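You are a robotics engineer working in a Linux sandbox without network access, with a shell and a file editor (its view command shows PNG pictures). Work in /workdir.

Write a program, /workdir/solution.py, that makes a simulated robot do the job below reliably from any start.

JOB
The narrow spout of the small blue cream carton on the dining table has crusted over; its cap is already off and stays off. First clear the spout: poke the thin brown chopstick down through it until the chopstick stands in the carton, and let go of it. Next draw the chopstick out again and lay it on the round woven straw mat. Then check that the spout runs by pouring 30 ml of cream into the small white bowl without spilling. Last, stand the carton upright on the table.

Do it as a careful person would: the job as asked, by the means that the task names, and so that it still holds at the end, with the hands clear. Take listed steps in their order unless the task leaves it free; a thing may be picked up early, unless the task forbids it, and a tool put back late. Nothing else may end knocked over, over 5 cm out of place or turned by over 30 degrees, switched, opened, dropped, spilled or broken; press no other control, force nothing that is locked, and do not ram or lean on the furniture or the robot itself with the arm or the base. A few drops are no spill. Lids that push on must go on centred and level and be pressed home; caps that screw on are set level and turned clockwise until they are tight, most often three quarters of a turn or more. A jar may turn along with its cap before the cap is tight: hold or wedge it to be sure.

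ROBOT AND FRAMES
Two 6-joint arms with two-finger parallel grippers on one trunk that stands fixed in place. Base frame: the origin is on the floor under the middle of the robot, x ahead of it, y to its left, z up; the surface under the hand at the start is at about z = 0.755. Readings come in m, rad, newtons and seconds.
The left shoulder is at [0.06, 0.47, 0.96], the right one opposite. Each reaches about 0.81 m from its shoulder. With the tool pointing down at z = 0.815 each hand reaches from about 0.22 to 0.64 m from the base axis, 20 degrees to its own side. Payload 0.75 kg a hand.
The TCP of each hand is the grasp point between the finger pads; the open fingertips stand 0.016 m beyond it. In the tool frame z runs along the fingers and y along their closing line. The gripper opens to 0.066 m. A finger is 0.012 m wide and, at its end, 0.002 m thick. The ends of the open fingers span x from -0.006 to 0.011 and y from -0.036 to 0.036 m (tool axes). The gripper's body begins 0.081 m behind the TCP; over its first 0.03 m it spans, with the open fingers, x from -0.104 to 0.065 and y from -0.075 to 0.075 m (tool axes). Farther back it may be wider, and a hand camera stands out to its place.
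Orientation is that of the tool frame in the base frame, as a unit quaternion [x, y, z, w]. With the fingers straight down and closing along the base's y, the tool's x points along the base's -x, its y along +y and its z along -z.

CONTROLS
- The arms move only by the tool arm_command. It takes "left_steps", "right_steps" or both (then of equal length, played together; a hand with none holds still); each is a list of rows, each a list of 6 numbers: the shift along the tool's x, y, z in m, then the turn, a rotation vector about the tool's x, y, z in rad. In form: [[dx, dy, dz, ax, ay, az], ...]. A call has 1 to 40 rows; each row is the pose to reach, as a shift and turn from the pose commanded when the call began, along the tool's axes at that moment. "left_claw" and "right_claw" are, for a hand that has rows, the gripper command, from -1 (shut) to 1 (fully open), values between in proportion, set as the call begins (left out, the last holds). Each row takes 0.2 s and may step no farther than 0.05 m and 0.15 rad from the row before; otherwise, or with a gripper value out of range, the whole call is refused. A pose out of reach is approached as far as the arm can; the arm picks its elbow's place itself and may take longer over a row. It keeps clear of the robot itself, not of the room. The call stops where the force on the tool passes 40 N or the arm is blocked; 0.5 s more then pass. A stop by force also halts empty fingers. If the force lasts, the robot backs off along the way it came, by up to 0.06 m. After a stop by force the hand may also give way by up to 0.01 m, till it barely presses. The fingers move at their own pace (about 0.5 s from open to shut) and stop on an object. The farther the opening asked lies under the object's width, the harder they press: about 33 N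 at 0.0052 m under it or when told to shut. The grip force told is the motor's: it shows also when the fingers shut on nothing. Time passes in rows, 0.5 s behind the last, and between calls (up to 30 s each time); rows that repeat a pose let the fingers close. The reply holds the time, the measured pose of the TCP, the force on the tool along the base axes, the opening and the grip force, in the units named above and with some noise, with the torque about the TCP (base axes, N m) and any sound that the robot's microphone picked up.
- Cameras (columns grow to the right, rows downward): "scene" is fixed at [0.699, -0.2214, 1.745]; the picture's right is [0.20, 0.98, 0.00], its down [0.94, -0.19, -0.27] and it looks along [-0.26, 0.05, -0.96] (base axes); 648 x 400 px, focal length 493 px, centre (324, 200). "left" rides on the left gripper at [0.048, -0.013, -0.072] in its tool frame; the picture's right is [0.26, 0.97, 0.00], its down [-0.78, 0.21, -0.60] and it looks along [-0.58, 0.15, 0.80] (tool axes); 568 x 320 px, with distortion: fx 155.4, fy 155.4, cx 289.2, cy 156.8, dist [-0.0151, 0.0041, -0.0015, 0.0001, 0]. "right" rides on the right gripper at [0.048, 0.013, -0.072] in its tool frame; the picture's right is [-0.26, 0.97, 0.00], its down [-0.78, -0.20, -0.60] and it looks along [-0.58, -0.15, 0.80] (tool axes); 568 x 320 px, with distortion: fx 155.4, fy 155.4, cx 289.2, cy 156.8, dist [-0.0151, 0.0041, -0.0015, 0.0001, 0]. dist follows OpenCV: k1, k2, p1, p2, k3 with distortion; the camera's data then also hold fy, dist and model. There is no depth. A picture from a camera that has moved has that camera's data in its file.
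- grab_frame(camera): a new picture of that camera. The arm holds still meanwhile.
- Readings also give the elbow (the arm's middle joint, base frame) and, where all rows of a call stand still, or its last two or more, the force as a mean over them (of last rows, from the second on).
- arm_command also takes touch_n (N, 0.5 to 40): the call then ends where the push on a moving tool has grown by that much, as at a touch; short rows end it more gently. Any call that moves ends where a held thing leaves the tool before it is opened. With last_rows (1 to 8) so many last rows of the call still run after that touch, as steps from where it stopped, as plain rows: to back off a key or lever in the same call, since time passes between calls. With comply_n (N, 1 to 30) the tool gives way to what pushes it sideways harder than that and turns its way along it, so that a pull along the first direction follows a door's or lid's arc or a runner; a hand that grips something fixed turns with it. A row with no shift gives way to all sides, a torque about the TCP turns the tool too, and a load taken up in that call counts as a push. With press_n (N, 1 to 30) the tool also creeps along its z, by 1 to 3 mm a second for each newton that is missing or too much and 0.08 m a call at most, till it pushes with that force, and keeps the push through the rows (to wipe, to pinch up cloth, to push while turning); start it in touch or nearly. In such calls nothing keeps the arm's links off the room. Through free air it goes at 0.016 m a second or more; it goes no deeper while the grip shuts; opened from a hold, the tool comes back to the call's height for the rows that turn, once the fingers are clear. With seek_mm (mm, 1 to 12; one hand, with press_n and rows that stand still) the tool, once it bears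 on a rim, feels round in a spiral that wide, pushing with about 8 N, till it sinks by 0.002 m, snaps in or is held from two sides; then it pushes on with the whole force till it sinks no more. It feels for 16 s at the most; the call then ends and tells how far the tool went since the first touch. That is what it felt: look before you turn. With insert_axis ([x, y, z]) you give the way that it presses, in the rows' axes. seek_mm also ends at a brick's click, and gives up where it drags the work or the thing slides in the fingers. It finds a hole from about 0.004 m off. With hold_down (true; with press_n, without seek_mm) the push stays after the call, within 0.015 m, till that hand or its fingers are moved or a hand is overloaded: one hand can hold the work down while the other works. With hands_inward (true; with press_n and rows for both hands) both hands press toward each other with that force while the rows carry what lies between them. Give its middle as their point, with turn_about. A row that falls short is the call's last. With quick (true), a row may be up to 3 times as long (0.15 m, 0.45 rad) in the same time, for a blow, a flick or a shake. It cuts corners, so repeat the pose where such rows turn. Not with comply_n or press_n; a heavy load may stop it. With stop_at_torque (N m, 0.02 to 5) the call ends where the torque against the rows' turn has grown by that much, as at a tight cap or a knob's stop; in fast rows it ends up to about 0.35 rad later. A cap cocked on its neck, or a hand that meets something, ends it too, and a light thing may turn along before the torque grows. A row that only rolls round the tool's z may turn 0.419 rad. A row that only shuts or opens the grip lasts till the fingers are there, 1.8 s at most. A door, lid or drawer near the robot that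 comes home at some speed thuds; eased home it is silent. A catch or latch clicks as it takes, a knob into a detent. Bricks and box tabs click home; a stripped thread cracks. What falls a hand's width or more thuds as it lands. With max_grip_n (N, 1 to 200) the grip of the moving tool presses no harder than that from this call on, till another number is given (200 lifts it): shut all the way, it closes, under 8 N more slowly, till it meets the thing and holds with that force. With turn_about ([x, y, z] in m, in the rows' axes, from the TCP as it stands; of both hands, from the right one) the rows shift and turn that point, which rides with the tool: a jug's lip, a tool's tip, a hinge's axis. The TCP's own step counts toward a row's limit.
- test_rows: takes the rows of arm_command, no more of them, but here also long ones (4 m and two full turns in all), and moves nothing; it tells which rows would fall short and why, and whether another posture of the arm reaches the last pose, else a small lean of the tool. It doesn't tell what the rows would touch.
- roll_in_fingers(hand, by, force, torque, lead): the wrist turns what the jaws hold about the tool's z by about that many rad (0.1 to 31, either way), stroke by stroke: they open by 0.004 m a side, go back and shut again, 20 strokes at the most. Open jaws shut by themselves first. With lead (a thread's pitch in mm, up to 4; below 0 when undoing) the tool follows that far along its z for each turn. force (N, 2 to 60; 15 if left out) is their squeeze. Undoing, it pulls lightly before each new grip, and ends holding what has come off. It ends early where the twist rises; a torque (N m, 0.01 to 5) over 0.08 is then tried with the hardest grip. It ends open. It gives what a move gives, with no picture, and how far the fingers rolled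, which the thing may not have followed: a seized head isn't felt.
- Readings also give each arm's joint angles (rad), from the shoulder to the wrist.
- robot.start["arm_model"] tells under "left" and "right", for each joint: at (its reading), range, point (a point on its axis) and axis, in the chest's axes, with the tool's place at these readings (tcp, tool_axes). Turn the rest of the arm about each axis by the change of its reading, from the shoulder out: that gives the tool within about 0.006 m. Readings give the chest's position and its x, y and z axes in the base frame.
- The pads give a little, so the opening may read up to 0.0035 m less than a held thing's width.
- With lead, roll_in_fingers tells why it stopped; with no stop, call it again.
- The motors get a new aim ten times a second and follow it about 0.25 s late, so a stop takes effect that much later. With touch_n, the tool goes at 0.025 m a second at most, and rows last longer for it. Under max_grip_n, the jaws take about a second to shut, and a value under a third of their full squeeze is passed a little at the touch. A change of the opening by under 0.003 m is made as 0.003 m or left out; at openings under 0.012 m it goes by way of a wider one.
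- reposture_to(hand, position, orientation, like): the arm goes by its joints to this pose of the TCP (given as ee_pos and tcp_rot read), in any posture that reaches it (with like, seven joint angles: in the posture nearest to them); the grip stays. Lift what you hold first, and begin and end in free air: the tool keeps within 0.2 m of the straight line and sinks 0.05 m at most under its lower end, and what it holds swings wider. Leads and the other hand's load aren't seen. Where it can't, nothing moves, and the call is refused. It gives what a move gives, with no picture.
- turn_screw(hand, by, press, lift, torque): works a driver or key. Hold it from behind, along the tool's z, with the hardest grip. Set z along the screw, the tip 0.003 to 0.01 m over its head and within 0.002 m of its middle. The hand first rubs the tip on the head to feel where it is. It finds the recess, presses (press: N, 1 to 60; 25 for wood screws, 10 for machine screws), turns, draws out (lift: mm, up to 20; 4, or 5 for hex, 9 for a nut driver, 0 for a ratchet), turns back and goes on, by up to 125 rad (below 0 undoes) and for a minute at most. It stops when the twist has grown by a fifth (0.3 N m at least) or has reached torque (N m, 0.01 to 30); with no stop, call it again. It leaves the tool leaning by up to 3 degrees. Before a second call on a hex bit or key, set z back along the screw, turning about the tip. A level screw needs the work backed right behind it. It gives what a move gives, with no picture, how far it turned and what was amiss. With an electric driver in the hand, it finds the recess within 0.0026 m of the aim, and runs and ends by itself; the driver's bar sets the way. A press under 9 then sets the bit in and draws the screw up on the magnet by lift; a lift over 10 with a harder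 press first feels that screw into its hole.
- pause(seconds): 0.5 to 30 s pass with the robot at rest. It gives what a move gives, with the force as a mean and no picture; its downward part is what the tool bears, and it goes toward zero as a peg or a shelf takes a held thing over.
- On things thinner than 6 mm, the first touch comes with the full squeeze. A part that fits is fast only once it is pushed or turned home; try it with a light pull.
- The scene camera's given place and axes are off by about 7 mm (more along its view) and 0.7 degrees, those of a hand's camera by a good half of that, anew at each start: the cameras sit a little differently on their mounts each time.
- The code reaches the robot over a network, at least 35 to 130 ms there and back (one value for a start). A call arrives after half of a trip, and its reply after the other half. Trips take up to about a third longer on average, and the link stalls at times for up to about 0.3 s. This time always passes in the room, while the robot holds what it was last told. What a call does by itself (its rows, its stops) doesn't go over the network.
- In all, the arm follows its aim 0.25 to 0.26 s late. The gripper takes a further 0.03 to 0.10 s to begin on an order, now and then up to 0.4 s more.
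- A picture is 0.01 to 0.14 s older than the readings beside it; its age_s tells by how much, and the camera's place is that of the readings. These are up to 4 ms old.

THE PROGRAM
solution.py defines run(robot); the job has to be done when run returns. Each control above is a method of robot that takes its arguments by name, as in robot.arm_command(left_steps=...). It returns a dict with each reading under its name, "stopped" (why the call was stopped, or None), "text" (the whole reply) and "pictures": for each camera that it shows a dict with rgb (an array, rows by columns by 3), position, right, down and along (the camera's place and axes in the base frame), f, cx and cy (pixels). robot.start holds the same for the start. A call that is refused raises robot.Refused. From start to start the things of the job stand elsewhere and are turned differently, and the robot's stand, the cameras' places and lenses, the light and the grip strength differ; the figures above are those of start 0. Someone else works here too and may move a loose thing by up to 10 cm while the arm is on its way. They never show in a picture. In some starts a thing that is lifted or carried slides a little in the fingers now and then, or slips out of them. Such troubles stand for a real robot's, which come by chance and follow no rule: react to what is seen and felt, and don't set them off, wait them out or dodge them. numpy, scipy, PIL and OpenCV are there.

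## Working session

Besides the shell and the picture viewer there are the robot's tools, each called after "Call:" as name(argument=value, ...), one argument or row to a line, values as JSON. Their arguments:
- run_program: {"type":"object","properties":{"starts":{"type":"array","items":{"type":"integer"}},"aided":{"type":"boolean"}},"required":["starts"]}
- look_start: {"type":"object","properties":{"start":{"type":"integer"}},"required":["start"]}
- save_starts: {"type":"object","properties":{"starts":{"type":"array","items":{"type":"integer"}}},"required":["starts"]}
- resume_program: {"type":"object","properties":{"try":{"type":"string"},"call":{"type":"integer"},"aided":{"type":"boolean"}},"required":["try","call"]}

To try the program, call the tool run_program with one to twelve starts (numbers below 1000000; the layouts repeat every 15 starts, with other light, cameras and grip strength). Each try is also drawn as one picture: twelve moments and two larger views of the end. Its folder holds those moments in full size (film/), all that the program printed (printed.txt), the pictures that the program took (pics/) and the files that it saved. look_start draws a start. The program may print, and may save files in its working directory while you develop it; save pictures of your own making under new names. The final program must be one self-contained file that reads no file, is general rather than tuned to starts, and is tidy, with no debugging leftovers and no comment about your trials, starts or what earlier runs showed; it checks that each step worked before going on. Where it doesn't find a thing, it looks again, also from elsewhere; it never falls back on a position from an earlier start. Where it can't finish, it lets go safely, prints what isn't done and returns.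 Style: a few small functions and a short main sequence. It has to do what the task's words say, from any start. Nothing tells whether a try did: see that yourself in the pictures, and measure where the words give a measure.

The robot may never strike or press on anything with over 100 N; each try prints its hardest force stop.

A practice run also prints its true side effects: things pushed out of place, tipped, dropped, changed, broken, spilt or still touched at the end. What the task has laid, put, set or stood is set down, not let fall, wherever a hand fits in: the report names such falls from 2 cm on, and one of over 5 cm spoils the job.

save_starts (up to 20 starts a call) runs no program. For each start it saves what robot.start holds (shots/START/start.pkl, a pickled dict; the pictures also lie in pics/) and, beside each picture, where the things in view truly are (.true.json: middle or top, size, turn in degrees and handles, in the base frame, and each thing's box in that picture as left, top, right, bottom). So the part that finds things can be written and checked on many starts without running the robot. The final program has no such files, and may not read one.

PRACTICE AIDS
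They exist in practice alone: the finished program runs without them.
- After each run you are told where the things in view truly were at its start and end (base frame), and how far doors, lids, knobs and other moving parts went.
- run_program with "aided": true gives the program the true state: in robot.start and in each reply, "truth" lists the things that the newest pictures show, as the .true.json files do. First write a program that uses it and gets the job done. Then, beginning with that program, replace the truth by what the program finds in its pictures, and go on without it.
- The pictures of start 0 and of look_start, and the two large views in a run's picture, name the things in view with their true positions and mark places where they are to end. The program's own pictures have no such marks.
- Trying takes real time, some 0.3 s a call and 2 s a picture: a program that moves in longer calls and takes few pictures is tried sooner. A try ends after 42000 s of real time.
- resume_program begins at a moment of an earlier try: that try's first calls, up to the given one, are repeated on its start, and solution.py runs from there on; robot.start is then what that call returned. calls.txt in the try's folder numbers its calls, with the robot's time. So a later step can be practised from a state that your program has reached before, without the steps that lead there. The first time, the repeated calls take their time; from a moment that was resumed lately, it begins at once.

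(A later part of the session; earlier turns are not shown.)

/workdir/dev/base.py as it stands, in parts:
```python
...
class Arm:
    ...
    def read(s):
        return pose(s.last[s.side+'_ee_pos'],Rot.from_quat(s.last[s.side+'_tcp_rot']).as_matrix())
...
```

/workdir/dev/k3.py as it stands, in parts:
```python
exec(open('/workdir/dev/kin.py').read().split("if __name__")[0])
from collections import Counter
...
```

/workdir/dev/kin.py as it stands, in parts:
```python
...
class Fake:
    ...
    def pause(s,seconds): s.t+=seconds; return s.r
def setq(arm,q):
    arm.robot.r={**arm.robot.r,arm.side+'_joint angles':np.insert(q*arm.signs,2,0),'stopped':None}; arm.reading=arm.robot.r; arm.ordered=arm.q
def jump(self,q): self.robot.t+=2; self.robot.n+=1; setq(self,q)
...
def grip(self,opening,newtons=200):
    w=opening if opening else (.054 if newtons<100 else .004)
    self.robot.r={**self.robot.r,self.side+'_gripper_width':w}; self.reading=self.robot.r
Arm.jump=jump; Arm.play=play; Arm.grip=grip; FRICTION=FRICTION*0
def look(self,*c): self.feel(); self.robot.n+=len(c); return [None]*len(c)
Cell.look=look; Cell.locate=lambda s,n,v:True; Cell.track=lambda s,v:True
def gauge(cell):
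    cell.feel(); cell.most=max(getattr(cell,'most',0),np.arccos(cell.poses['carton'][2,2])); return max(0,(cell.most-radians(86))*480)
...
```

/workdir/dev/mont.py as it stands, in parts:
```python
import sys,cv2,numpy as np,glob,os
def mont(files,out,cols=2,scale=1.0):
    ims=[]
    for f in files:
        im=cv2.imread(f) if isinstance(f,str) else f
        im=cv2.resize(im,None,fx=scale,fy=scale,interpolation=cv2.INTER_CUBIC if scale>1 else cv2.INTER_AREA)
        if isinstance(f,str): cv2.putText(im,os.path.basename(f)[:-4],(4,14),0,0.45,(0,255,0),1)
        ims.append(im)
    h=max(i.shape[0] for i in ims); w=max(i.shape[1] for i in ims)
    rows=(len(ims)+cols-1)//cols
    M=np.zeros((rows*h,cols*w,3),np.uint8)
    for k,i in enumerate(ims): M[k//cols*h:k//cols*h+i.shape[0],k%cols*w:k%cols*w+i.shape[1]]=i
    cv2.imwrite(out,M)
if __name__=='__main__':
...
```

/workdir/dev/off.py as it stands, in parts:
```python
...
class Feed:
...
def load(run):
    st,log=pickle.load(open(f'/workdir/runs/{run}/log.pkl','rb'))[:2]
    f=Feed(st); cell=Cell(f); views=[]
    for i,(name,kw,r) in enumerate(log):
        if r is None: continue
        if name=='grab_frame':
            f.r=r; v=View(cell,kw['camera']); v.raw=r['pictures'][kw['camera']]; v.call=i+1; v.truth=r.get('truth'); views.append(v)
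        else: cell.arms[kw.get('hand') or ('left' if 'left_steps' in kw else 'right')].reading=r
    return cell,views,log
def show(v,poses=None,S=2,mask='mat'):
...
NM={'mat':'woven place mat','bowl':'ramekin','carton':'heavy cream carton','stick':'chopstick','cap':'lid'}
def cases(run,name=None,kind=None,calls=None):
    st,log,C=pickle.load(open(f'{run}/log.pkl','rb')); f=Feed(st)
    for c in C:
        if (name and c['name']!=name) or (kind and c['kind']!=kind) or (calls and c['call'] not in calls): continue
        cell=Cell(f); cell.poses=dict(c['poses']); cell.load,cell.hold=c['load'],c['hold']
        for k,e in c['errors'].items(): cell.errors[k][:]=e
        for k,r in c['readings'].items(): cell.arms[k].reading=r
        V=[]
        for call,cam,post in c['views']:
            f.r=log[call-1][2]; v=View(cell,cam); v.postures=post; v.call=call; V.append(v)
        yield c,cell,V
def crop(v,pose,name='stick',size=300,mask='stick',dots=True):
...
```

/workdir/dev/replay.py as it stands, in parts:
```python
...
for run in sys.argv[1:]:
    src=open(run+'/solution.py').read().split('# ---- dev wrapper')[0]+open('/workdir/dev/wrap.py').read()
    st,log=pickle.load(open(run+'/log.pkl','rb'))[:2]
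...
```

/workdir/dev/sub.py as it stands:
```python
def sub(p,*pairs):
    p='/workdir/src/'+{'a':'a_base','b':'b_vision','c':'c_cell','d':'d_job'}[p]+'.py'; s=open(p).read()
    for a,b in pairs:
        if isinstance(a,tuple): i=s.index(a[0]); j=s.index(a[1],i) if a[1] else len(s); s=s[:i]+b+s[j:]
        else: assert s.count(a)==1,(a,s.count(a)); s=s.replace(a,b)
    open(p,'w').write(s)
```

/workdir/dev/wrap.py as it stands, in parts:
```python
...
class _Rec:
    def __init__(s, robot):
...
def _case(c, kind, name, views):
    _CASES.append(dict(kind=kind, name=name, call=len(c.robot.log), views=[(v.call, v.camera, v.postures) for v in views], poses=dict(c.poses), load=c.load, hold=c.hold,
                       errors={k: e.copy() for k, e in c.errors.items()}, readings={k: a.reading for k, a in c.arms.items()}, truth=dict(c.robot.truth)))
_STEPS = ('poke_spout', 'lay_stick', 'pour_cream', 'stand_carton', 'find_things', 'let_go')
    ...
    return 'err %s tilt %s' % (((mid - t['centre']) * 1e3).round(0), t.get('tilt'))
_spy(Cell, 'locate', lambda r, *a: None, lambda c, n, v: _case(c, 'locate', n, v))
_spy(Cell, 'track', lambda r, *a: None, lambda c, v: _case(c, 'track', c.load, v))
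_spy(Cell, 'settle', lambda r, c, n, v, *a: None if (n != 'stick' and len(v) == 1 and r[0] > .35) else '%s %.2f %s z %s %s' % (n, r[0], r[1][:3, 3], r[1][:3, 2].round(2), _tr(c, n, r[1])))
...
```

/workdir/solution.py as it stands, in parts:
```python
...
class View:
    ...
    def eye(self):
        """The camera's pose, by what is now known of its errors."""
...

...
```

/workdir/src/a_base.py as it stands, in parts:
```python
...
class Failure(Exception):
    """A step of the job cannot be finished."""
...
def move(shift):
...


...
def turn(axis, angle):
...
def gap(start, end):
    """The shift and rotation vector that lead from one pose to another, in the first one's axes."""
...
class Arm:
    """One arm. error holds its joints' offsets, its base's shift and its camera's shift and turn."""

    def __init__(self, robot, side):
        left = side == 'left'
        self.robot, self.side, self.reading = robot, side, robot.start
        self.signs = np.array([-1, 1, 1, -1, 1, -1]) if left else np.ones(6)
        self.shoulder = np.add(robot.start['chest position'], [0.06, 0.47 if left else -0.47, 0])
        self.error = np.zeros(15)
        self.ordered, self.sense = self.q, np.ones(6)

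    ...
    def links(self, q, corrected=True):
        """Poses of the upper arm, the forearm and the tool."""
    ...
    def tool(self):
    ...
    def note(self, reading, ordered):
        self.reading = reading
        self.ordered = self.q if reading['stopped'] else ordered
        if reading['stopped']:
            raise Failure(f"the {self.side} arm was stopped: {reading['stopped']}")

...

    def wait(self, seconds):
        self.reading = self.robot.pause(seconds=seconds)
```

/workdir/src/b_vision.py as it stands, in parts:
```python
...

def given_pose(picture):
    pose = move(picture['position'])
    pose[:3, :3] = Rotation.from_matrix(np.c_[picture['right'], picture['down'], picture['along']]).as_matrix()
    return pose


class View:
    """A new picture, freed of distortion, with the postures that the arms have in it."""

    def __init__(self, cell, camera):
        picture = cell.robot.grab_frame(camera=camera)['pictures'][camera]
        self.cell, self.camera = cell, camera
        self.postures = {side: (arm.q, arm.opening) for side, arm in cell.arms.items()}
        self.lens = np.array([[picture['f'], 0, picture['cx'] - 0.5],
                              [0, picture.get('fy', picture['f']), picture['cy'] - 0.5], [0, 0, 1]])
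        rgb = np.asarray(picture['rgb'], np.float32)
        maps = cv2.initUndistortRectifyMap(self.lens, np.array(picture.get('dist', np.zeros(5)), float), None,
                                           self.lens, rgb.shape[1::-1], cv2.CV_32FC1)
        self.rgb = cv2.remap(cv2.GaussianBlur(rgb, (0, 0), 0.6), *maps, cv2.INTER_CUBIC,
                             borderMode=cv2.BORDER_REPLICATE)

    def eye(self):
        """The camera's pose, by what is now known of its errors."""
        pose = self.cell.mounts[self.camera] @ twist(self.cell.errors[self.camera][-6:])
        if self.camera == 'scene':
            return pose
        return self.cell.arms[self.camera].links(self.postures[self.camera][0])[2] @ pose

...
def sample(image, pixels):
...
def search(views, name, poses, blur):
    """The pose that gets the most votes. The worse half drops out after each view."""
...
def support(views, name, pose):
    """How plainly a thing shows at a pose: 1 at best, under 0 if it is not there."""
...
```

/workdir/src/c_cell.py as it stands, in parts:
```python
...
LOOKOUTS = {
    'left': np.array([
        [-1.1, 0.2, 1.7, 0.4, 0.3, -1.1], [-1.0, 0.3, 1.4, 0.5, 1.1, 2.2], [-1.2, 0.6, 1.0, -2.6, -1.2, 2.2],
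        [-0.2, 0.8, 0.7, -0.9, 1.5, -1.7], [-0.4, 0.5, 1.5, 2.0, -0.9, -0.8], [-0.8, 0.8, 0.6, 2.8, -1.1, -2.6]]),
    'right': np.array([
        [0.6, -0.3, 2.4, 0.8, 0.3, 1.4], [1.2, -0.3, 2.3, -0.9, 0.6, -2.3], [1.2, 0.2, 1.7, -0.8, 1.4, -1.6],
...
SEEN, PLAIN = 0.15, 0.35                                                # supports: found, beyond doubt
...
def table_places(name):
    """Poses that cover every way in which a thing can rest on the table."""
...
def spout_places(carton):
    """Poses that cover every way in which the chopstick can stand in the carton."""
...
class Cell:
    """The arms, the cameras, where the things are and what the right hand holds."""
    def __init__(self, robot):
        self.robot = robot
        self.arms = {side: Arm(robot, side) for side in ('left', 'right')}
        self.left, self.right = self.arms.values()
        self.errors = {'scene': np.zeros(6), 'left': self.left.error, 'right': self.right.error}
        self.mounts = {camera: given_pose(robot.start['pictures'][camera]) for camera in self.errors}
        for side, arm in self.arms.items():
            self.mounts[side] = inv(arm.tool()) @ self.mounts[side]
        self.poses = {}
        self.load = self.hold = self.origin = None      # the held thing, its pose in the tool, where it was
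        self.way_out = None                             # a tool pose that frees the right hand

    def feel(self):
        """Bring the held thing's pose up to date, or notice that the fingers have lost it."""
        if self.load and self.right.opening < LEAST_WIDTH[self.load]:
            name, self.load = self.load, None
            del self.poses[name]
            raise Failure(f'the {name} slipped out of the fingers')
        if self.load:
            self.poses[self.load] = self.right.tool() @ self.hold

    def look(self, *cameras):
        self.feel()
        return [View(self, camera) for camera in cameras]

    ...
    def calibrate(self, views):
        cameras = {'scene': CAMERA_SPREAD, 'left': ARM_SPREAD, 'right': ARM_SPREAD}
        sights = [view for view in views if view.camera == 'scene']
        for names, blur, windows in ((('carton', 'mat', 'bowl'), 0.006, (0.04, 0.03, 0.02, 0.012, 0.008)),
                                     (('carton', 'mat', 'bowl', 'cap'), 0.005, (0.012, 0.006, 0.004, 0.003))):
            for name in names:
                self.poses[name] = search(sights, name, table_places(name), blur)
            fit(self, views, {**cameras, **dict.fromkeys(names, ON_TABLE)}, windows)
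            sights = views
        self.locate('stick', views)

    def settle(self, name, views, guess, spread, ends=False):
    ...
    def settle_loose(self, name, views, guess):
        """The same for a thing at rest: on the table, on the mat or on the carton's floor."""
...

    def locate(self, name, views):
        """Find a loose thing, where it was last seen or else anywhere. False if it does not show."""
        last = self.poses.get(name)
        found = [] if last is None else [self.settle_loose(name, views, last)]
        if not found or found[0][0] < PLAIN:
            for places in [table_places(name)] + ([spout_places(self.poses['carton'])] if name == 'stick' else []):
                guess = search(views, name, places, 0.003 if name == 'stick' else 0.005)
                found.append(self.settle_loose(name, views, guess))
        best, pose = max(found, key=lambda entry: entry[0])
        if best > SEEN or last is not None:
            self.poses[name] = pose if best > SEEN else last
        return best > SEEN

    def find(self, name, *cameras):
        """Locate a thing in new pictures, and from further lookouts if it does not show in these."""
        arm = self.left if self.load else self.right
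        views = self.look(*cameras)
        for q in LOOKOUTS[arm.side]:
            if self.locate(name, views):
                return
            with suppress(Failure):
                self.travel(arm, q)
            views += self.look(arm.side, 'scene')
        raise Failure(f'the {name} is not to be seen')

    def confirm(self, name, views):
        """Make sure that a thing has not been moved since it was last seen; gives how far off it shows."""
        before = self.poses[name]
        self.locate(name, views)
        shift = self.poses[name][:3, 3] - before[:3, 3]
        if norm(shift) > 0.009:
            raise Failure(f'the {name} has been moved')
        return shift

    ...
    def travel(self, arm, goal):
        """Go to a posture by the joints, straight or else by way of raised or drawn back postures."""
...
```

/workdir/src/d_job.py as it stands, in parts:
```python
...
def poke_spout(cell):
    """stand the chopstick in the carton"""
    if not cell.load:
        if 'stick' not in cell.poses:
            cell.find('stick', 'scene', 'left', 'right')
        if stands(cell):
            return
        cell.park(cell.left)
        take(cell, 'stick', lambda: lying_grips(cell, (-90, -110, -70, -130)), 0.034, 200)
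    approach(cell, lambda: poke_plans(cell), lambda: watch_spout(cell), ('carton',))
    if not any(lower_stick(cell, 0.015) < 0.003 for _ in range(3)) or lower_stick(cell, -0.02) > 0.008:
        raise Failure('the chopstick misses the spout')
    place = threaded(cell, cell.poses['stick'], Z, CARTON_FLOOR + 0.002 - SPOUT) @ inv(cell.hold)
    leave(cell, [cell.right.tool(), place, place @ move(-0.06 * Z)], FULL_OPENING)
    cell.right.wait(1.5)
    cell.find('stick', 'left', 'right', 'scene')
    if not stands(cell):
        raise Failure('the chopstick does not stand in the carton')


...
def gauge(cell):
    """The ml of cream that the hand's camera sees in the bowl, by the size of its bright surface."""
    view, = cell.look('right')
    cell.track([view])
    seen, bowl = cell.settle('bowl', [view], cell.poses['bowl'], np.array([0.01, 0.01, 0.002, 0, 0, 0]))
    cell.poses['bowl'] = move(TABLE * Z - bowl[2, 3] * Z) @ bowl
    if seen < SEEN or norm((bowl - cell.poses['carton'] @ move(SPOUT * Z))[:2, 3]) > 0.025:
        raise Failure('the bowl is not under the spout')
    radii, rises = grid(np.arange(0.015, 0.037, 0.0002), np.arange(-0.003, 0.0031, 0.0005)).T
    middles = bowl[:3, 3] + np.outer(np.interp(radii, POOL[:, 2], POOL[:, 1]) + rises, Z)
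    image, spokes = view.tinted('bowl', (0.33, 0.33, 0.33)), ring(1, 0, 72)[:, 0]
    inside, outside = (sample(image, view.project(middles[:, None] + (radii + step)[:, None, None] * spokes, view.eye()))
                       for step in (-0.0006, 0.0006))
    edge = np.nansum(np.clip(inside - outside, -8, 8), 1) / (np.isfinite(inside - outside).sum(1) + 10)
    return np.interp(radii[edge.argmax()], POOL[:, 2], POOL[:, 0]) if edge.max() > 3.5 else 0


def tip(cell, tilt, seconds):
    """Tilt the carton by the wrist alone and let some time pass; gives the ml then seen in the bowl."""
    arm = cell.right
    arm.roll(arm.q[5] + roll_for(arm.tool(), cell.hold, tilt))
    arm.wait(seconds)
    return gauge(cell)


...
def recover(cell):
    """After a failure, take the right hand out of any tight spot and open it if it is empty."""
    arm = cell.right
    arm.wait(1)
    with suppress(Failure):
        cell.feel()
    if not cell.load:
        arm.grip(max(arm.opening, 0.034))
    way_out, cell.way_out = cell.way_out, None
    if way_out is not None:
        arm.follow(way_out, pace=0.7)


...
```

View /workdir/m.png

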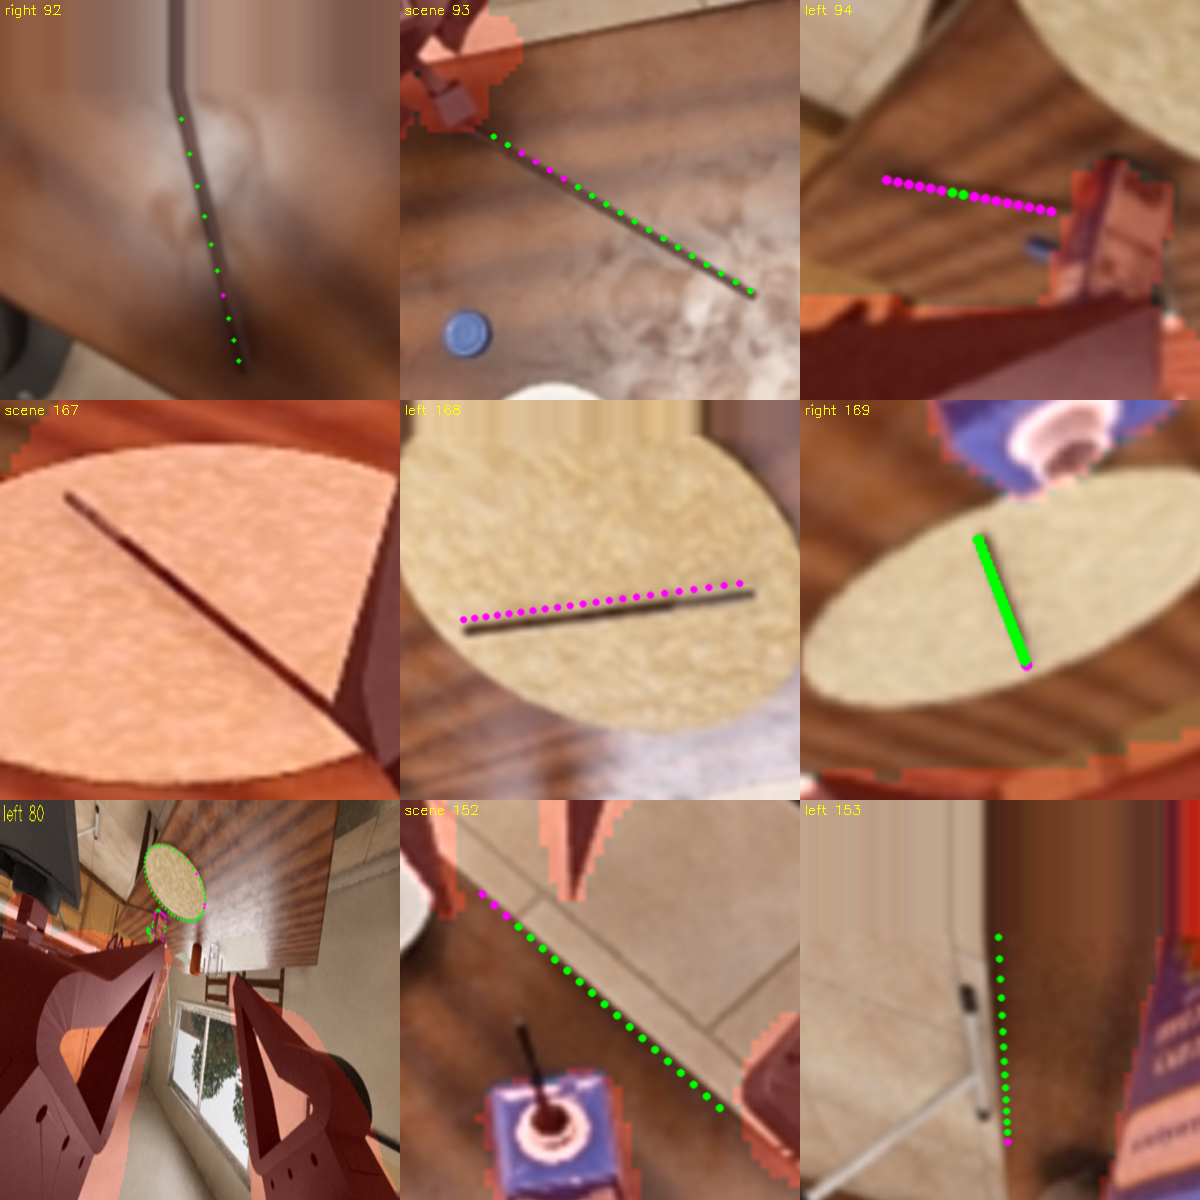

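```bash
cd /workdir; export OMP_NUM_THREADS=1 OPENBLAS_NUM_THREADS=1; cat > dev/t13.py <<'E'
exec(open('/workdir/dev/off.py').read())
for run in sys.argv[1:]:
    cell,V,log=load(run); D=[]
    for v in V:
        if v.camera!='scene':
            g=gap(v.eye(),given_pose(v.raw)); D.append((v.call,v.camera,norm(g[:3])*1e3,np.degrees(norm(g[3:])),v.raw.get('age_s')))
    print(run,np.percentile([d[3] for d in D],[50,90,100]),[(d[0],d[1],round(d[2],1),round(d[3],2)) for d in D if d[3]>.15])
    for c,cell,V in cases(run,'stick','locate'):
        if len(V)>10:
            print({k:np.r_[np.degrees(e[:-9]),e[-9:-3]*1e3,np.degrees(e[-3:])].round(1) for k,e in cell.errors.items() if k!='scene'})
            print([(v.camera[0],*[round(float(support([v],n,cell.poses[n])),1) for n in ('mat',)]) for v in V])
E
python dev/t13.py 016_start2 016_start0
```

```text
016_start2 [0.14 0.24 0.67] [(5, 'left', np.float64(0.3), np.float64(0.17)), (9, 'left', np.float64(1.4), np.float64(0.22)), (13, 'left', np.float64(0.3), np.float64(0.17)), (17, 'left', np.float64(1.1), np.float64(0.16)), (21, 'left', np.float64(1.2), np.float64(0.2)), (24, 'left', np.float64(0.9), np.float64(0.17)), (36, 'right', np.float64(2.5), np.float64(0.15)), (39, 'right', np.float64(2.7), np.float64(0.19)), (52, 'right', np.float64(2.9), np.float64(0.21)), (57, 'right', np.float64(1.2), np.float64(0.16)), (68, 'right', np.float64(1.0), np.float64(0.17)), (80, 'left', np.float64(2.7), np.float64(0.24)), (86, 'left', np.float64(2.7), np.float64(0.24)), (154, 'left', np.float64(2.0), np.float64(0.66)), (155, 'right', np.float64(1.9), np.float64(0.16)), (157, 'left', np.float64(1.9), np.float64(0.67)), (168, 'left', np.float64(2.6), np.float64(0.66))]Traceback (most recent call last):
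  File "/workdir/dev/t13.py", line 8, in <module>
    for c,cell,V in cases(run,'stick','locate'):
                    ~~~~~^^^^^^^^^^^^^^^^^^^^^^
  File "<string>", line 47, in cases
FileNotFoundError: [Errno 2] No such file or directory: '016_start2/log.pkl'
```

```bash
cd /workdir; export OMP_NUM_THREADS=1 OPENBLAS_NUM_THREADS=1; cat > dev/t13.py <<'E'
exec(open('/workdir/dev/off.py').read())
np.set_printoptions(precision=3)
for run in sys.argv[1:]:
    st,log=pickle.load(open(f'runs/{run}/log.pkl','rb'))[:2]; cell=Cell(Feed(st)); D={'left':[],'right':[]}; J=[]; last=None; C=[]
    for i,(n,kw,r) in enumerate(log):
        if not r: continue
        if n=='grab_frame':
            cam=kw['camera']
            if cam!='scene':
                T=move(last[cam+'_ee_pos']); T[:3,:3]=Rotation.from_quat(last[cam+'_tcp_rot']).as_matrix()
                C.append(gap(T@cell.mounts[cam],given_pose(r['pictures'][cam])))
            continue
        side=kw.get('hand') or ('left' if 'left_steps' in kw else 'right')
        for s,a in cell.arms.items():
            q0=a.q; a.reading=r; T=move(r[s+'_ee_pos']); T[:3,:3]=Rotation.from_quat(r[s+'_tcp_rot']).as_matrix()
            g=gap(a.tool(),T); D[s].append(np.r_[(T-a.tool())[:3,3]*1e3,np.degrees(g[3:])])
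            if s!=side and np.abs(a.q-q0).max()>.0015: print(i+1,s,'drift',a.q-q0)
        last=r
    for s in D: print(s,np.mean(D[s],0),np.std(D[s],0))
    C=np.array(C)*([1e3]*3+[57.3]*3); print('cam vs last reply',np.median(np.abs(C),0),np.abs(C).max(0))
E
python dev/t13.py 016_start2 016_start0
```

```text
1 left drift [0.    0.    0.    0.004 0.    0.   ]
3 right drift [-0.003  0.     0.002  0.002  0.    -0.003]
4 right drift [ 0.    -0.002  0.     0.     0.     0.   ]
6 right drift [ 0.     0.     0.001  0.    -0.002  0.   ]
8 right drift [0.    0.    0.002 0.    0.    0.   ]
14 right drift [ 0.    -0.002  0.002  0.     0.     0.   ]
15 right drift [-0.002  0.     0.     0.002  0.     0.   ]
20 right drift [ 0.    -0.002  0.     0.     0.     0.   ]
30 left drift [ 0.002 -0.002  0.002 -0.003  0.004  0.   ]
33 left drift [0.    0.    0.002 0.    0.    0.   ]
42 left drift [ 0.    -0.002  0.002  0.     0.     0.002]
46 left drift [0.002 0.    0.    0.    0.    0.   ]
49 left drift [ 0.    -0.002  0.    -0.002  0.     0.   ]
51 left drift [0.    0.    0.    0.    0.002 0.   ]
60 left drift [ 0.    -0.002  0.     0.     0.     0.   ]
65 left drift [ 0.     0.     0.002  0.    -0.002  0.   ]
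95 left drift [ 0.    -0.002  0.     0.     0.     0.   ]
96 right drift [ 0.002  0.    -0.002  0.     0.     0.   ]
97 right drift [ 0.002  0.002 -0.001  0.     0.     0.   ]
100 right drift [ 0.     0.    -0.002 -0.002  0.     0.   ]
105 left drift [ 0.     0.003 -0.004  0.     0.     0.   ]
107 left drift [0.    0.    0.    0.    0.002 0.   ]
110 left drift [ 0.     0.    -0.002  0.     0.     0.   ]
112 left drift [0.002 0.002 0.    0.    0.    0.   ]
120 left drift [ 0.     0.    -0.002  0.     0.     0.   ]
122 left drift [0.    0.002 0.    0.    0.    0.   ]
123 left drift [0.    0.    0.    0.    0.002 0.   ]
124 left drift [ 0.     0.     0.    -0.002  0.     0.   ]
131 left drift [ 0.     0.    -0.002  0.     0.     0.   ]
144 left drift [0.    0.002 0.    0.    0.    0.   ]
148 right drift [-0.001 -0.002 -0.002  0.     0.003 -0.002]
149 right drift [ 0.    -0.002 -0.002  0.     0.     0.   ]
150 left drift [ 0.005 -0.002  0.002  0.007  0.008 -0.002]
151 left drift [ 0.     0.     0.     0.     0.    -0.002]
158 left drift [0.    0.    0.002 0.002 0.    0.   ]
166 left drift [ 0.    -0.002  0.     0.     0.002  0.   ]
left [ 0.02   0.022  0.215  0.008 -0.039 -0.021] [0.251 0.205 0.391 0.063 0.059 0.076]
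right [-0.02  -0.047  0.129  0.004 -0.035  0.052] [0.265 0.295 0.348 0.063 0.063 0.071]
cam vs last reply [0.281 0.418 0.706 0.116 0.047 0.063] [2.963 2.409 1.966 0.237 0.186 0.252]
3 right drift [-0.001 -0.004  0.006  0.004 -0.002 -0.002]
4 right drift [ 0.    -0.001  0.     0.    -0.002  0.   ]
8 right drift [ 0.    -0.002  0.002  0.     0.     0.   ]
10 right drift [ 0.     0.     0.     0.    -0.002  0.   ]
11 right drift [0.    0.    0.002 0.    0.    0.   ]
14 right drift [ 0.    -0.002  0.     0.     0.     0.   ]
15 right drift [-0.002  0.     0.     0.     0.     0.   ]
19 right drift [0.    0.    0.    0.002 0.    0.   ]
20 right drift [ 0.    -0.002  0.     0.     0.     0.   ]
26 right drift [0.    0.    0.002 0.    0.    0.   ]
30 left drift [ 0.    -0.002  0.002  0.     0.001  0.   ]
31 left drift [ 0.    -0.001  0.    -0.002  0.     0.   ]
33 left drift [0.002 0.    0.002 0.    0.    0.   ]
37 left drift [ 0.    -0.002  0.     0.     0.     0.   ]
40 left drift [0.    0.    0.    0.    0.002 0.   ]
42 left drift [ 0.    -0.002  0.002  0.     0.     0.   ]
48 left drift [ 0.    -0.002  0.     0.     0.     0.   ]
65 left drift [ 0.    -0.002  0.     0.     0.     0.   ]
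74 left drift [ 0.002  0.     0.    -0.004  0.002  0.003]
77 left drift [0.001 0.    0.002 0.    0.002 0.   ]
83 left drift [ 0.     0.     0.    -0.002  0.     0.   ]
87 left drift [ 0.    -0.002  0.     0.     0.     0.   ]
109 right drift [ 0.     0.002  0.005 -0.002  0.     0.   ]
112 right drift [ 0.     0.     0.002 -0.002  0.001  0.   ]
114 right drift [0.    0.002 0.001 0.    0.    0.   ]
117 left drift [ 0.002  0.002 -0.003  0.     0.     0.   ]
122 left drift [ 0.     0.002 -0.002 -0.001  0.     0.   ]
127 left drift [ 0.     0.    -0.002  0.     0.     0.   ]
130 left drift [0.    0.001 0.    0.    0.002 0.   ]
135 left drift [0.    0.002 0.    0.    0.    0.   ]
139 left drift [0.    0.    0.    0.    0.    0.002]
141 left drift [0.002 0.    0.    0.    0.    0.   ]
142 left drift [0.    0.002 0.    0.    0.    0.   ]
155 left drift [0.    0.002 0.    0.    0.    0.   ]
158 right drift [0.    0.    0.001 0.    0.002 0.   ]
160 right drift [ 0.    -0.002  0.002  0.     0.     0.   ]
161 left drift [ 0.004 -0.002  0.004  0.002  0.002  0.   ]
162 left drift [0.    0.    0.002 0.    0.002 0.   ]
163 left drift [ 0.002 -0.002  0.     0.     0.     0.   ]
171 left drift [ 0.    -0.001  0.002  0.     0.     0.   ]
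174 left drift [0.    0.    0.    0.    0.002 0.   ]
176 left drift [ 0.    -0.002  0.     0.     0.     0.   ]
177 left drift [0.001 0.    0.002 0.001 0.    0.   ]
left [-0.002  0.307  0.061 -0.    -0.045 -0.027] [0.282 0.271 0.377 0.083 0.054 0.058]
right [-0.121  0.01   0.031  0.001 -0.035  0.053] [0.281 0.327 0.352 0.066 0.054 0.059]
cam vs last reply [0.672 0.462 0.295 0.058 0.058 0.046] [2.527 1.918 1.404 0.243 0.344 0.322]
```

```bash
cd /workdir; export OMP_NUM_THREADS=1 OPENBLAS_NUM_THREADS=1; python - <<'E'
exec(open('/workdir/dev/sub.py').read())
sub('a',("    def __init__(self, robot, side):","    def __init__(self, robot, side, reading):"),
("self.robot, self.side, self.reading = robot, side, robot.start","self.robot, self.side, self.reading = robot, side, reading"),
("np.add(robot.start['chest position']","np.add(reading['chest position']"),
("        self.reading = reading\n        self.ordered = self.q if","        self.reading.update(reading)\n        self.ordered = self.q if"),
('''
    def wait(self, seconds):
        self.reading = self.robot.pause(seconds=seconds)
''',''))
sub('b',(("def given_pose(","class View"),""),
("        self.lens = np.array([[picture","""        self.mount = move(picture['position'])
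        self.mount[:3, :3] = Rotation.from_matrix(np.c_[picture['right'], picture['down'], picture['along']]).as_matrix()
        if camera in cell.arms:
            self.mount = inv(cell.arms[camera].links(cell.arms[camera].q, corrected=False)[2]) @ self.mount
        self.lens = np.array([[picture"""),
("pose = self.cell.mounts[self.camera] @ twist","pose = self.mount @ twist"))
sub('c',(("        self.robot = robot\n","        self.poses = {}"),'''        self.robot, self.reading = robot, dict(robot.start)
        self.arms = {side: Arm(robot, side, self.reading) for side in ('left', 'right')}
        self.left, self.right = self.arms.values()
        self.errors = {'scene': np.zeros(6), 'left': self.left.error, 'right': self.right.error}
'''),
('''    def look(self, *cameras):
        self.feel()
''','''    def look(self, *cameras, wait=0.5):
        """New pictures, once the soft joints have come to rest."""
        self.reading.update(self.robot.pause(seconds=wait))
        self.feel()
'''),
(("    def locate(","    def confirm("),'''    def locate(self, name, views, within=0.13):
        """Find a loose thing where it was last seen or within a distance of that. False if it does not show."""
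        last = self.poses[name]
        seen, pose = self.settle_loose(name, views, last)
        if seen < PLAIN:
            for places in [table_places(name)] + ([spout_places(self.poses['carton'])] if name == 'stick' else []):
                near = places[norm(places[:, :2, 3] - last[:2, 3], axis=1) < within]
                if len(near):
                    rival = self.settle_loose(name, views, search(views, name, near, 0.003 if name == 'stick' else 0.005))
                    if rival[0] > max(seen, PLAIN - 0.1):
                        seen, pose = rival
        self.poses[name] = pose if seen > SEEN else last
        return seen > SEEN

    def find(self, name, *cameras):
        """Locate a thing in new pictures; if it does not show, seek it ever wider from further lookouts."""
        arm = self.left if self.load else self.right
        views = self.look(*cameras)
        for count, q in enumerate(LOOKOUTS[arm.side]):
            if self.locate(name, views, 0.13 if count < 3 else np.inf):
                return
            with suppress(Failure):
                self.travel(arm, q)
            views += self.look(arm.side, 'scene')
        raise Failure(f'the {name} is not to be seen')

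'''),
("        self.locate('stick', views)\n","        guess = search(views, 'stick', table_places('stick'), 0.003)\n        self.poses['stick'] = self.settle_loose('stick', views, guess)[1]\n"),
("            del self.poses[name]\n",""))
sub('d',("    cell.right.wait(1.5)\n    cell.find('stick', 'left', 'right', 'scene')","    cell.robot.pause(seconds=1)\n    cell.find('stick', 'left', 'right', 'scene')"),
("""        if 'stick' not in cell.poses:
            cell.find('stick', 'scene', 'left', 'right')
        if stands""","""        cell.find('stick', 'scene', 'left', 'right')
        if stands"""),
("""        if 'stick' not in cell.poses:
            cell.find('stick', 'scene', 'left', 'right')
        take""","""        cell.find('stick', 'scene', 'left', 'right')
        take"""),
("def gauge(cell):","def gauge(cell, wait):"),("    view, = cell.look('right')\n","    view, = cell.look('right', wait=wait)\n"),
("    arm.wait(seconds)\n    return gauge(cell)","    return gauge(cell, seconds)"),
("    arm.wait(1)\n    with suppress(Failure):\n        cell.feel()\n","    with suppress(Failure):\n        cell.look(wait=1)\n"))
s=open('/workdir/dev/off.py').read()
s=s.replace("else: cell.arms[kw.get('hand') or ('left' if 'left_steps' in kw else 'right')].reading=r","else: cell.reading.update(r)")
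s=s.replace("for k,r in c['readings'].items(): cell.arms[k].reading=r","pass")
s=s.replace("f.r=log[call-1][2]; v=View(cell,cam); v.postures=post; v.call=call; V.append(v)\n","f.r=log[call-1][2]; cell.reading.update(lastr(log,call)); v=View(cell,cam); v.call=call; V.append(v)\n        cell.reading.update(lastr(log,c['call']))\n")
s+="def lastr(log,call): return next((r for n,k,r in log[:call][::-1] if r and n!='grab_frame'),{})\n"
open('/workdir/dev/off.py','w').write(s)
s=open('/workdir/dev/wrap.py').read().replace(" readings={k: a.reading for k, a in c.arms.items()},","").replace("lambda c, n, v: _case","lambda c, n, v, *a: _case").replace("lambda c, v: _case","lambda c, v, *a: _case"); open('/workdir/dev/wrap.py','w').write(s)
s=open('/workdir/dev/kin.py').read()
s=s.replace("arm.reading=arm.robot.r;","arm.reading.update(arm.robot.r);").replace("self.reading=self.robot.r","self.reading.update(self.robot.r)").replace("def look(self,*c):","def look(self,*c,wait=0):").replace("lambda s,n,v:True; Cell.track=lambda s,v:True","lambda *a,**k:True; Cell.track=lambda *a,**k:True").replace("def gauge(cell):","def gauge(cell,wait):")
open('/workdir/dev/kin.py','w').write(s)
E
cat > dev/t11.py <<'E'
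exec(open('/workdir/dev/off.py').read())
# true vs best false support for the stick, for variants of the contrast
def variant(k,asym,minw):
    def contrast(image, shape, pixels, normals, scale, span):
        def at(offset): return sample(image, pixels + normals * offset) / shape.contrast
        if not shape.radius: return at(-span) - at(span)
        half = shape.radius * scale; core = np.maximum(half - span, 0)
        left, right = at(-half - span) - at(-core), at(half + span) - at(core)
        return np.where(half>minw/2,np.minimum((left + right) / 2, k * np.minimum(left, right))-asym*np.abs(left-right),np.nan)
    globals()['contrast']=contrast
VAR=[(2,0,0),(2,0,1.6),(1.3,0,1.6),(1,0,1.6),(2,.25,1.6),(2,.4,1.6)]
for run in sys.argv[1:]:
    cell,V,log=load(run[5:]); cell.calibrate(V[:21][::-1] if V[20].camera=='scene' else V[:21]); E=cell.errors; P0=dict(cell.poses)
    print({k:np.r_[np.degrees(e[:-9]),e[-9:-3]*1e3,np.degrees(e[-3:])].round(1) for k,e in E.items() if k=='left'})
    for c,cell,V in cases(run,'stick','locate'):
        for k in E: cell.errors[k][:]=E[k]
        for k in ('carton','mat'): cell.poses[k]=P0[k]
        G=cell.poses['carton'][:3,3]-c['truth'][NM['carton']]['centre']; G[2]=0
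        t=c['truth']['chopstick']; out=[]
        if t['centre'][2]>.8: T=move(G+t['centre'])
        else: T=move(G+t['centre'])@turn(Z,radians(t['yaw']))@turn(X,pi/2)
        if t['centre'][2]>.8: T=search(V,'stick',spout_places(cell.poses['carton']),.003)
        for var in VAR:
            variant(*var); s,P=cell.settle_loose('stick',V,T); pl=table_places('stick'); pl=pl[norm(pl[:,:2,3]-P[:2,3],axis=1)<.13]
            far=norm((inv(P)@pl@[0,0,.08,1])[:,:2],axis=1)+norm((inv(P)@pl@[0,0,-.08,1])[:,:2],axis=1)>.05
            f,p=cell.settle_loose('stick',V,search(V,'stick',pl[far],.003)); out.append('%.2f/%5.2f %2.0f'%(s,f,norm(P[:3,3]-T[:3,3])*1e3))
        print(run[-3:],c['call'],len(V),'z%.0f'%P[2,2],' | '.join(out))
E
python dev/t11.py runs/016_start0 runs/016_start13 > /tmp/a & python dev/t11.py runs/016_start2 runs/016_start7; wait; cat /tmp/a
```

```text
{'left': array([ 0.3, -0.2, -0.1, -2.9, -1.4, -0.4, -0.7,  1.1, -0. , -3.2,  0.6,  4.1,  0.3,  0.2,  0.1])}
rt2 73 21 z0 0.82/ 0.00  2 | 0.82/ 0.01  2 | 0.74/ 0.00  2 | 0.61/-0.03  2 | 0.72/-0.01  2 | 0.65/-0.03  2
rt2 80 3 z0 0.57/ 0.04  4 | 0.40/ 0.00  2 | 0.50/ 0.00  3 | 0.45/ 0.00  3 | 0.43/ 0.00  2 | 0.44/ 0.00  3
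rt2 86 3 z0 0.57/ 0.03  2 | 0.43/-0.04  2 | 0.43/-0.04  2 | 0.43/-0.04  2 | 0.42/ 0.00  2 | 0.42/ 0.00  2
rt2 128 3 z1 0.73/ 0.56  4 | 0.73/ 0.56  4 | 0.73/ 0.29  4 | 0.73/ 0.12  4 | 0.73/ 0.34  4 | 0.73/ 0.17  4
rt2 136 3 z1 0.73/ 0.20  4 | 0.73/ 0.20  4 | 0.73/ 0.07  4 | 0.73/-0.01  4 | 0.73/ 0.12  4 | 0.73/ 0.04  4
rt2 141 3 z1 0.67/ 0.19  4 | 0.67/ 0.19  4 | 0.68/ 0.09  4 | 0.67/-0.00  4 | 0.68/ 0.08  4 | 0.68/ 0.01  4
rt2 169 3 z0 0.82/-0.32  4 | 0.79/-0.13  4 | 0.79/-0.40  4 | 0.79/-0.40  4 | 0.79/-0.40  4 | 0.79/-0.40  4
{'left': array([-0.3, -0.2,  0.4,  0.9, -1.1, -0.9,  0.6, -0.1,  0.3, -2.7, -0.2, -7.5, -0.1, -0.2, -0.1])}
rt7 74 21 z0 0.91/ 0.23  2 | 0.92/ 0.08  3 | 0.91/-0.05  3 | 0.87/-0.16  3 | 0.90/-0.08  3 | 0.88/-0.19  3
rt7 80 3 z0 0.66/-0.22  1 | 0.69/ 0.21  1 | 0.68/ 0.07  1 | 0.64/-0.01  1 | 0.66/ 0.04  1 | 0.65/-0.03  1
rt7 86 3 z0 0.56/-0.06  1 | 0.52/ 0.20  1 | 0.51/ 0.09  1 | 0.42/-0.17  1 | 0.48/ 0.03  1 | 0.45/-0.21  1
rt7 145 3 z1 0.72/ 0.55  3 | 0.72/ 0.55  3 | 0.71/ 0.42  3 | 0.68/ 0.23  3 | 0.70/ 0.38  3 | 0.68/ 0.27  3
rt7 153 3 z1 0.70/ 0.54  2 | 0.70/ 0.54  2 | 0.71/ 0.38  2 | 0.71/ 0.19  3 | 0.70/ 0.37  3 | 0.71/ 0.17  3
rt7 157 3 z1 0.65/ 0.47  2 | 0.65/ 0.47  2 | 0.65/ 0.29  2 | 0.65/ 0.11  2 | 0.65/ 0.28  2 | 0.65/ 0.10  2
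rt7 191 3 z0 0.81/-0.27  1 | 0.88/-0.42  1 | 0.88/-0.42  1 | 0.87/-0.42  1 | 0.88/-0.42  1 | 0.87/-0.42  1
{'left': array([-0.5,  0.5, -0. ,  2.9,  1. , -2.3,  0.3, -0.9,  2.3,  1.8,  0.5, -3.3, -0.1,  0.2, -0.2])}
rt0 73 21 z0 0.78/ 0.08  2 | 0.78/ 0.05  2 | 0.75/ 0.01  2 | 0.70/-0.09  2 | 0.74/-0.01  2 | 0.72/-0.07  2
rt0 80 3 z0 0.77/ 0.20  4 | 0.73/ 0.55  2 | 0.72/ 0.43  2 | 0.71/ 0.30  2 | 0.70/ 0.41  2 | 0.69/ 0.34  2
rt0 86 3 z0 0.75/-0.03  1 | 0.72/ 0.48  1 | 0.68/ 0.41  1 | 0.63/ 0.32  1 | 0.67/ 0.39  1 | 0.64/ 0.33  1
rt0 94 3 z0 0.66/-0.11  1 | 0.63/ 0.34  1 | 0.60/ 0.25  1 | 0.55/ 0.14  1 | 0.59/ 0.18  1 | 0.56/ 0.15  1
rt0 99 3 z0 0.61/-0.09  1 | 0.54/ 0.20  1 | 0.50/ 0.17  1 | 0.43/ 0.11  1 | 0.50/ 0.16  1 | 0.39/ 0.14  0
rt0 138 3 z1 0.68/-0.25  3 | 0.68/-0.25  3 | 0.69/-0.25  4 | 0.67/-0.25  4 | 0.68/-0.25  4 | 0.68/-0.25  4
rt0 146 3 z1 0.59/-0.15  4 | 0.59/-0.15  4 | 0.58/-0.33  4 | 0.56/-0.38  4 | 0.57/-0.34  4 | 0.56/-0.38  4
rt0 152 3 z1 0.49/-0.11  4 | 0.49/-0.11  4 | 0.49/-0.27  5 | 0.49/-0.40  5 | 0.49/-0.39  5 | 0.49/-0.40  5
rt0 182 3 z0 0.79/-0.47  4 | 0.85/-0.03  2 | 0.85/-0.05  2 | 0.83/-0.46  2 | 0.84/-0.15  2 | 0.84/-0.47  2
{'left': array([-0.7, -0.1, -0.6,  1. , -1.2,  0.5, -1.4,  1.2, -3.9, -1.1,  0.4, -3.4,  0.2,  0. ,  0. ])}
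t13 73 21 z0 0.84/-0.05  3 | 0.89/-0.04  3 | 0.87/-0.11  3 | 0.82/-0.19  3 | 0.86/-0.14  3 | 0.84/-0.17  3
t13 79 3 z0 0.14/ 0.31  2 | 0.56/ 0.52  1 | 0.49/ 0.41  1 | 0.47/ 0.36  1 | 0.49/ 0.36  1 | 0.47/ 0.31  1
t13 83 5 z0 0.52/ 0.14  3 | 0.76/ 0.33  3 | 0.74/ 0.28  3 | 0.73/ 0.22  3 | 0.74/ 0.24  3 | 0.73/ 0.21  3
t13 87 3 z0 0.55/ 0.16  2 | 0.77/ 0.71  2 | 0.77/ 0.64  2 | 0.76/ 0.59  2 | 0.77/ 0.63  2 | 0.76/ 0.61  2
t13 92 3 z0 0.52/ 0.11  2 | 0.71/ 0.63  2 | 0.71/ 0.61  2 | 0.70/ 0.58  2 | 0.69/ 0.60  2 | 0.69/ 0.59  2
t13 138 3 z1 0.73/ 0.00  3 | 0.73/ 0.00  3 | 0.73/ 0.00  3 | 0.73/ 0.00  3 | 0.73/ 0.00  3 | 0.73/ 0.00  3
t13 147 3 z1 0.60/ 0.10  3 | 0.60/ 0.10  3 | 0.60/ 0.07  3 | 0.60/ 0.00  3 | 0.60/ 0.05  3 | 0.60/ 0.00  3
t13 153 3 z1 0.57/ 0.19  4 | 0.57/ 0.19  4 | 0.57/ 0.13  4 | 0.57/ 0.09  4 | 0.57/ 0.13  4 | 0.57/ 0.11  4
```

```bash
cd /workdir; ls; ls dev runs; wc -l src/*.py
```

```text
dev
m.png
ov.py
ov0.png
ov12.png
ov18.png
ov6.png
pics
runs
shots
solution.py
src
start0
dev:
ana.py
arm2.py
base.py
calib0.py
calib1.py
design.py
designL.py
k2.py
k3.py
kin.py
mont.py
off.py
p1.py
p2.py
p3.py
p4.py
p5.py
p6.py
p7.py
pool0.py
pool1.py
replay.py
runs
shots
sub.py
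t1.py
t10.py
t11.py
t12.py
t13.py
t2.py
t3.py
t4.py
t5.py
t6.py
t7.py
t8.py
t9.py
true0.pkl
true3.pkl
true8.pkl
wrap.py

runs:
002_start0
003_start0
003_start3
003_start8
004_start0
004_start3
005_start3
006_start3
007_start3
008_start0
008_start3
009_start3
010_start3
011_start3
012_start3
013_start3
014_start3
015_start17
015_start20
015_start21
015_start22
015_start23
015_start24
015_start25
015_start26
015_start27
015_start28
015_start29
015_start31
016_start0
016_start13
016_start2
016_start7
  229 src/a_base.py
  210 src/b_vision.py
  236 src/c_cell.py
  381 src/d_job.py
 1056 total
```

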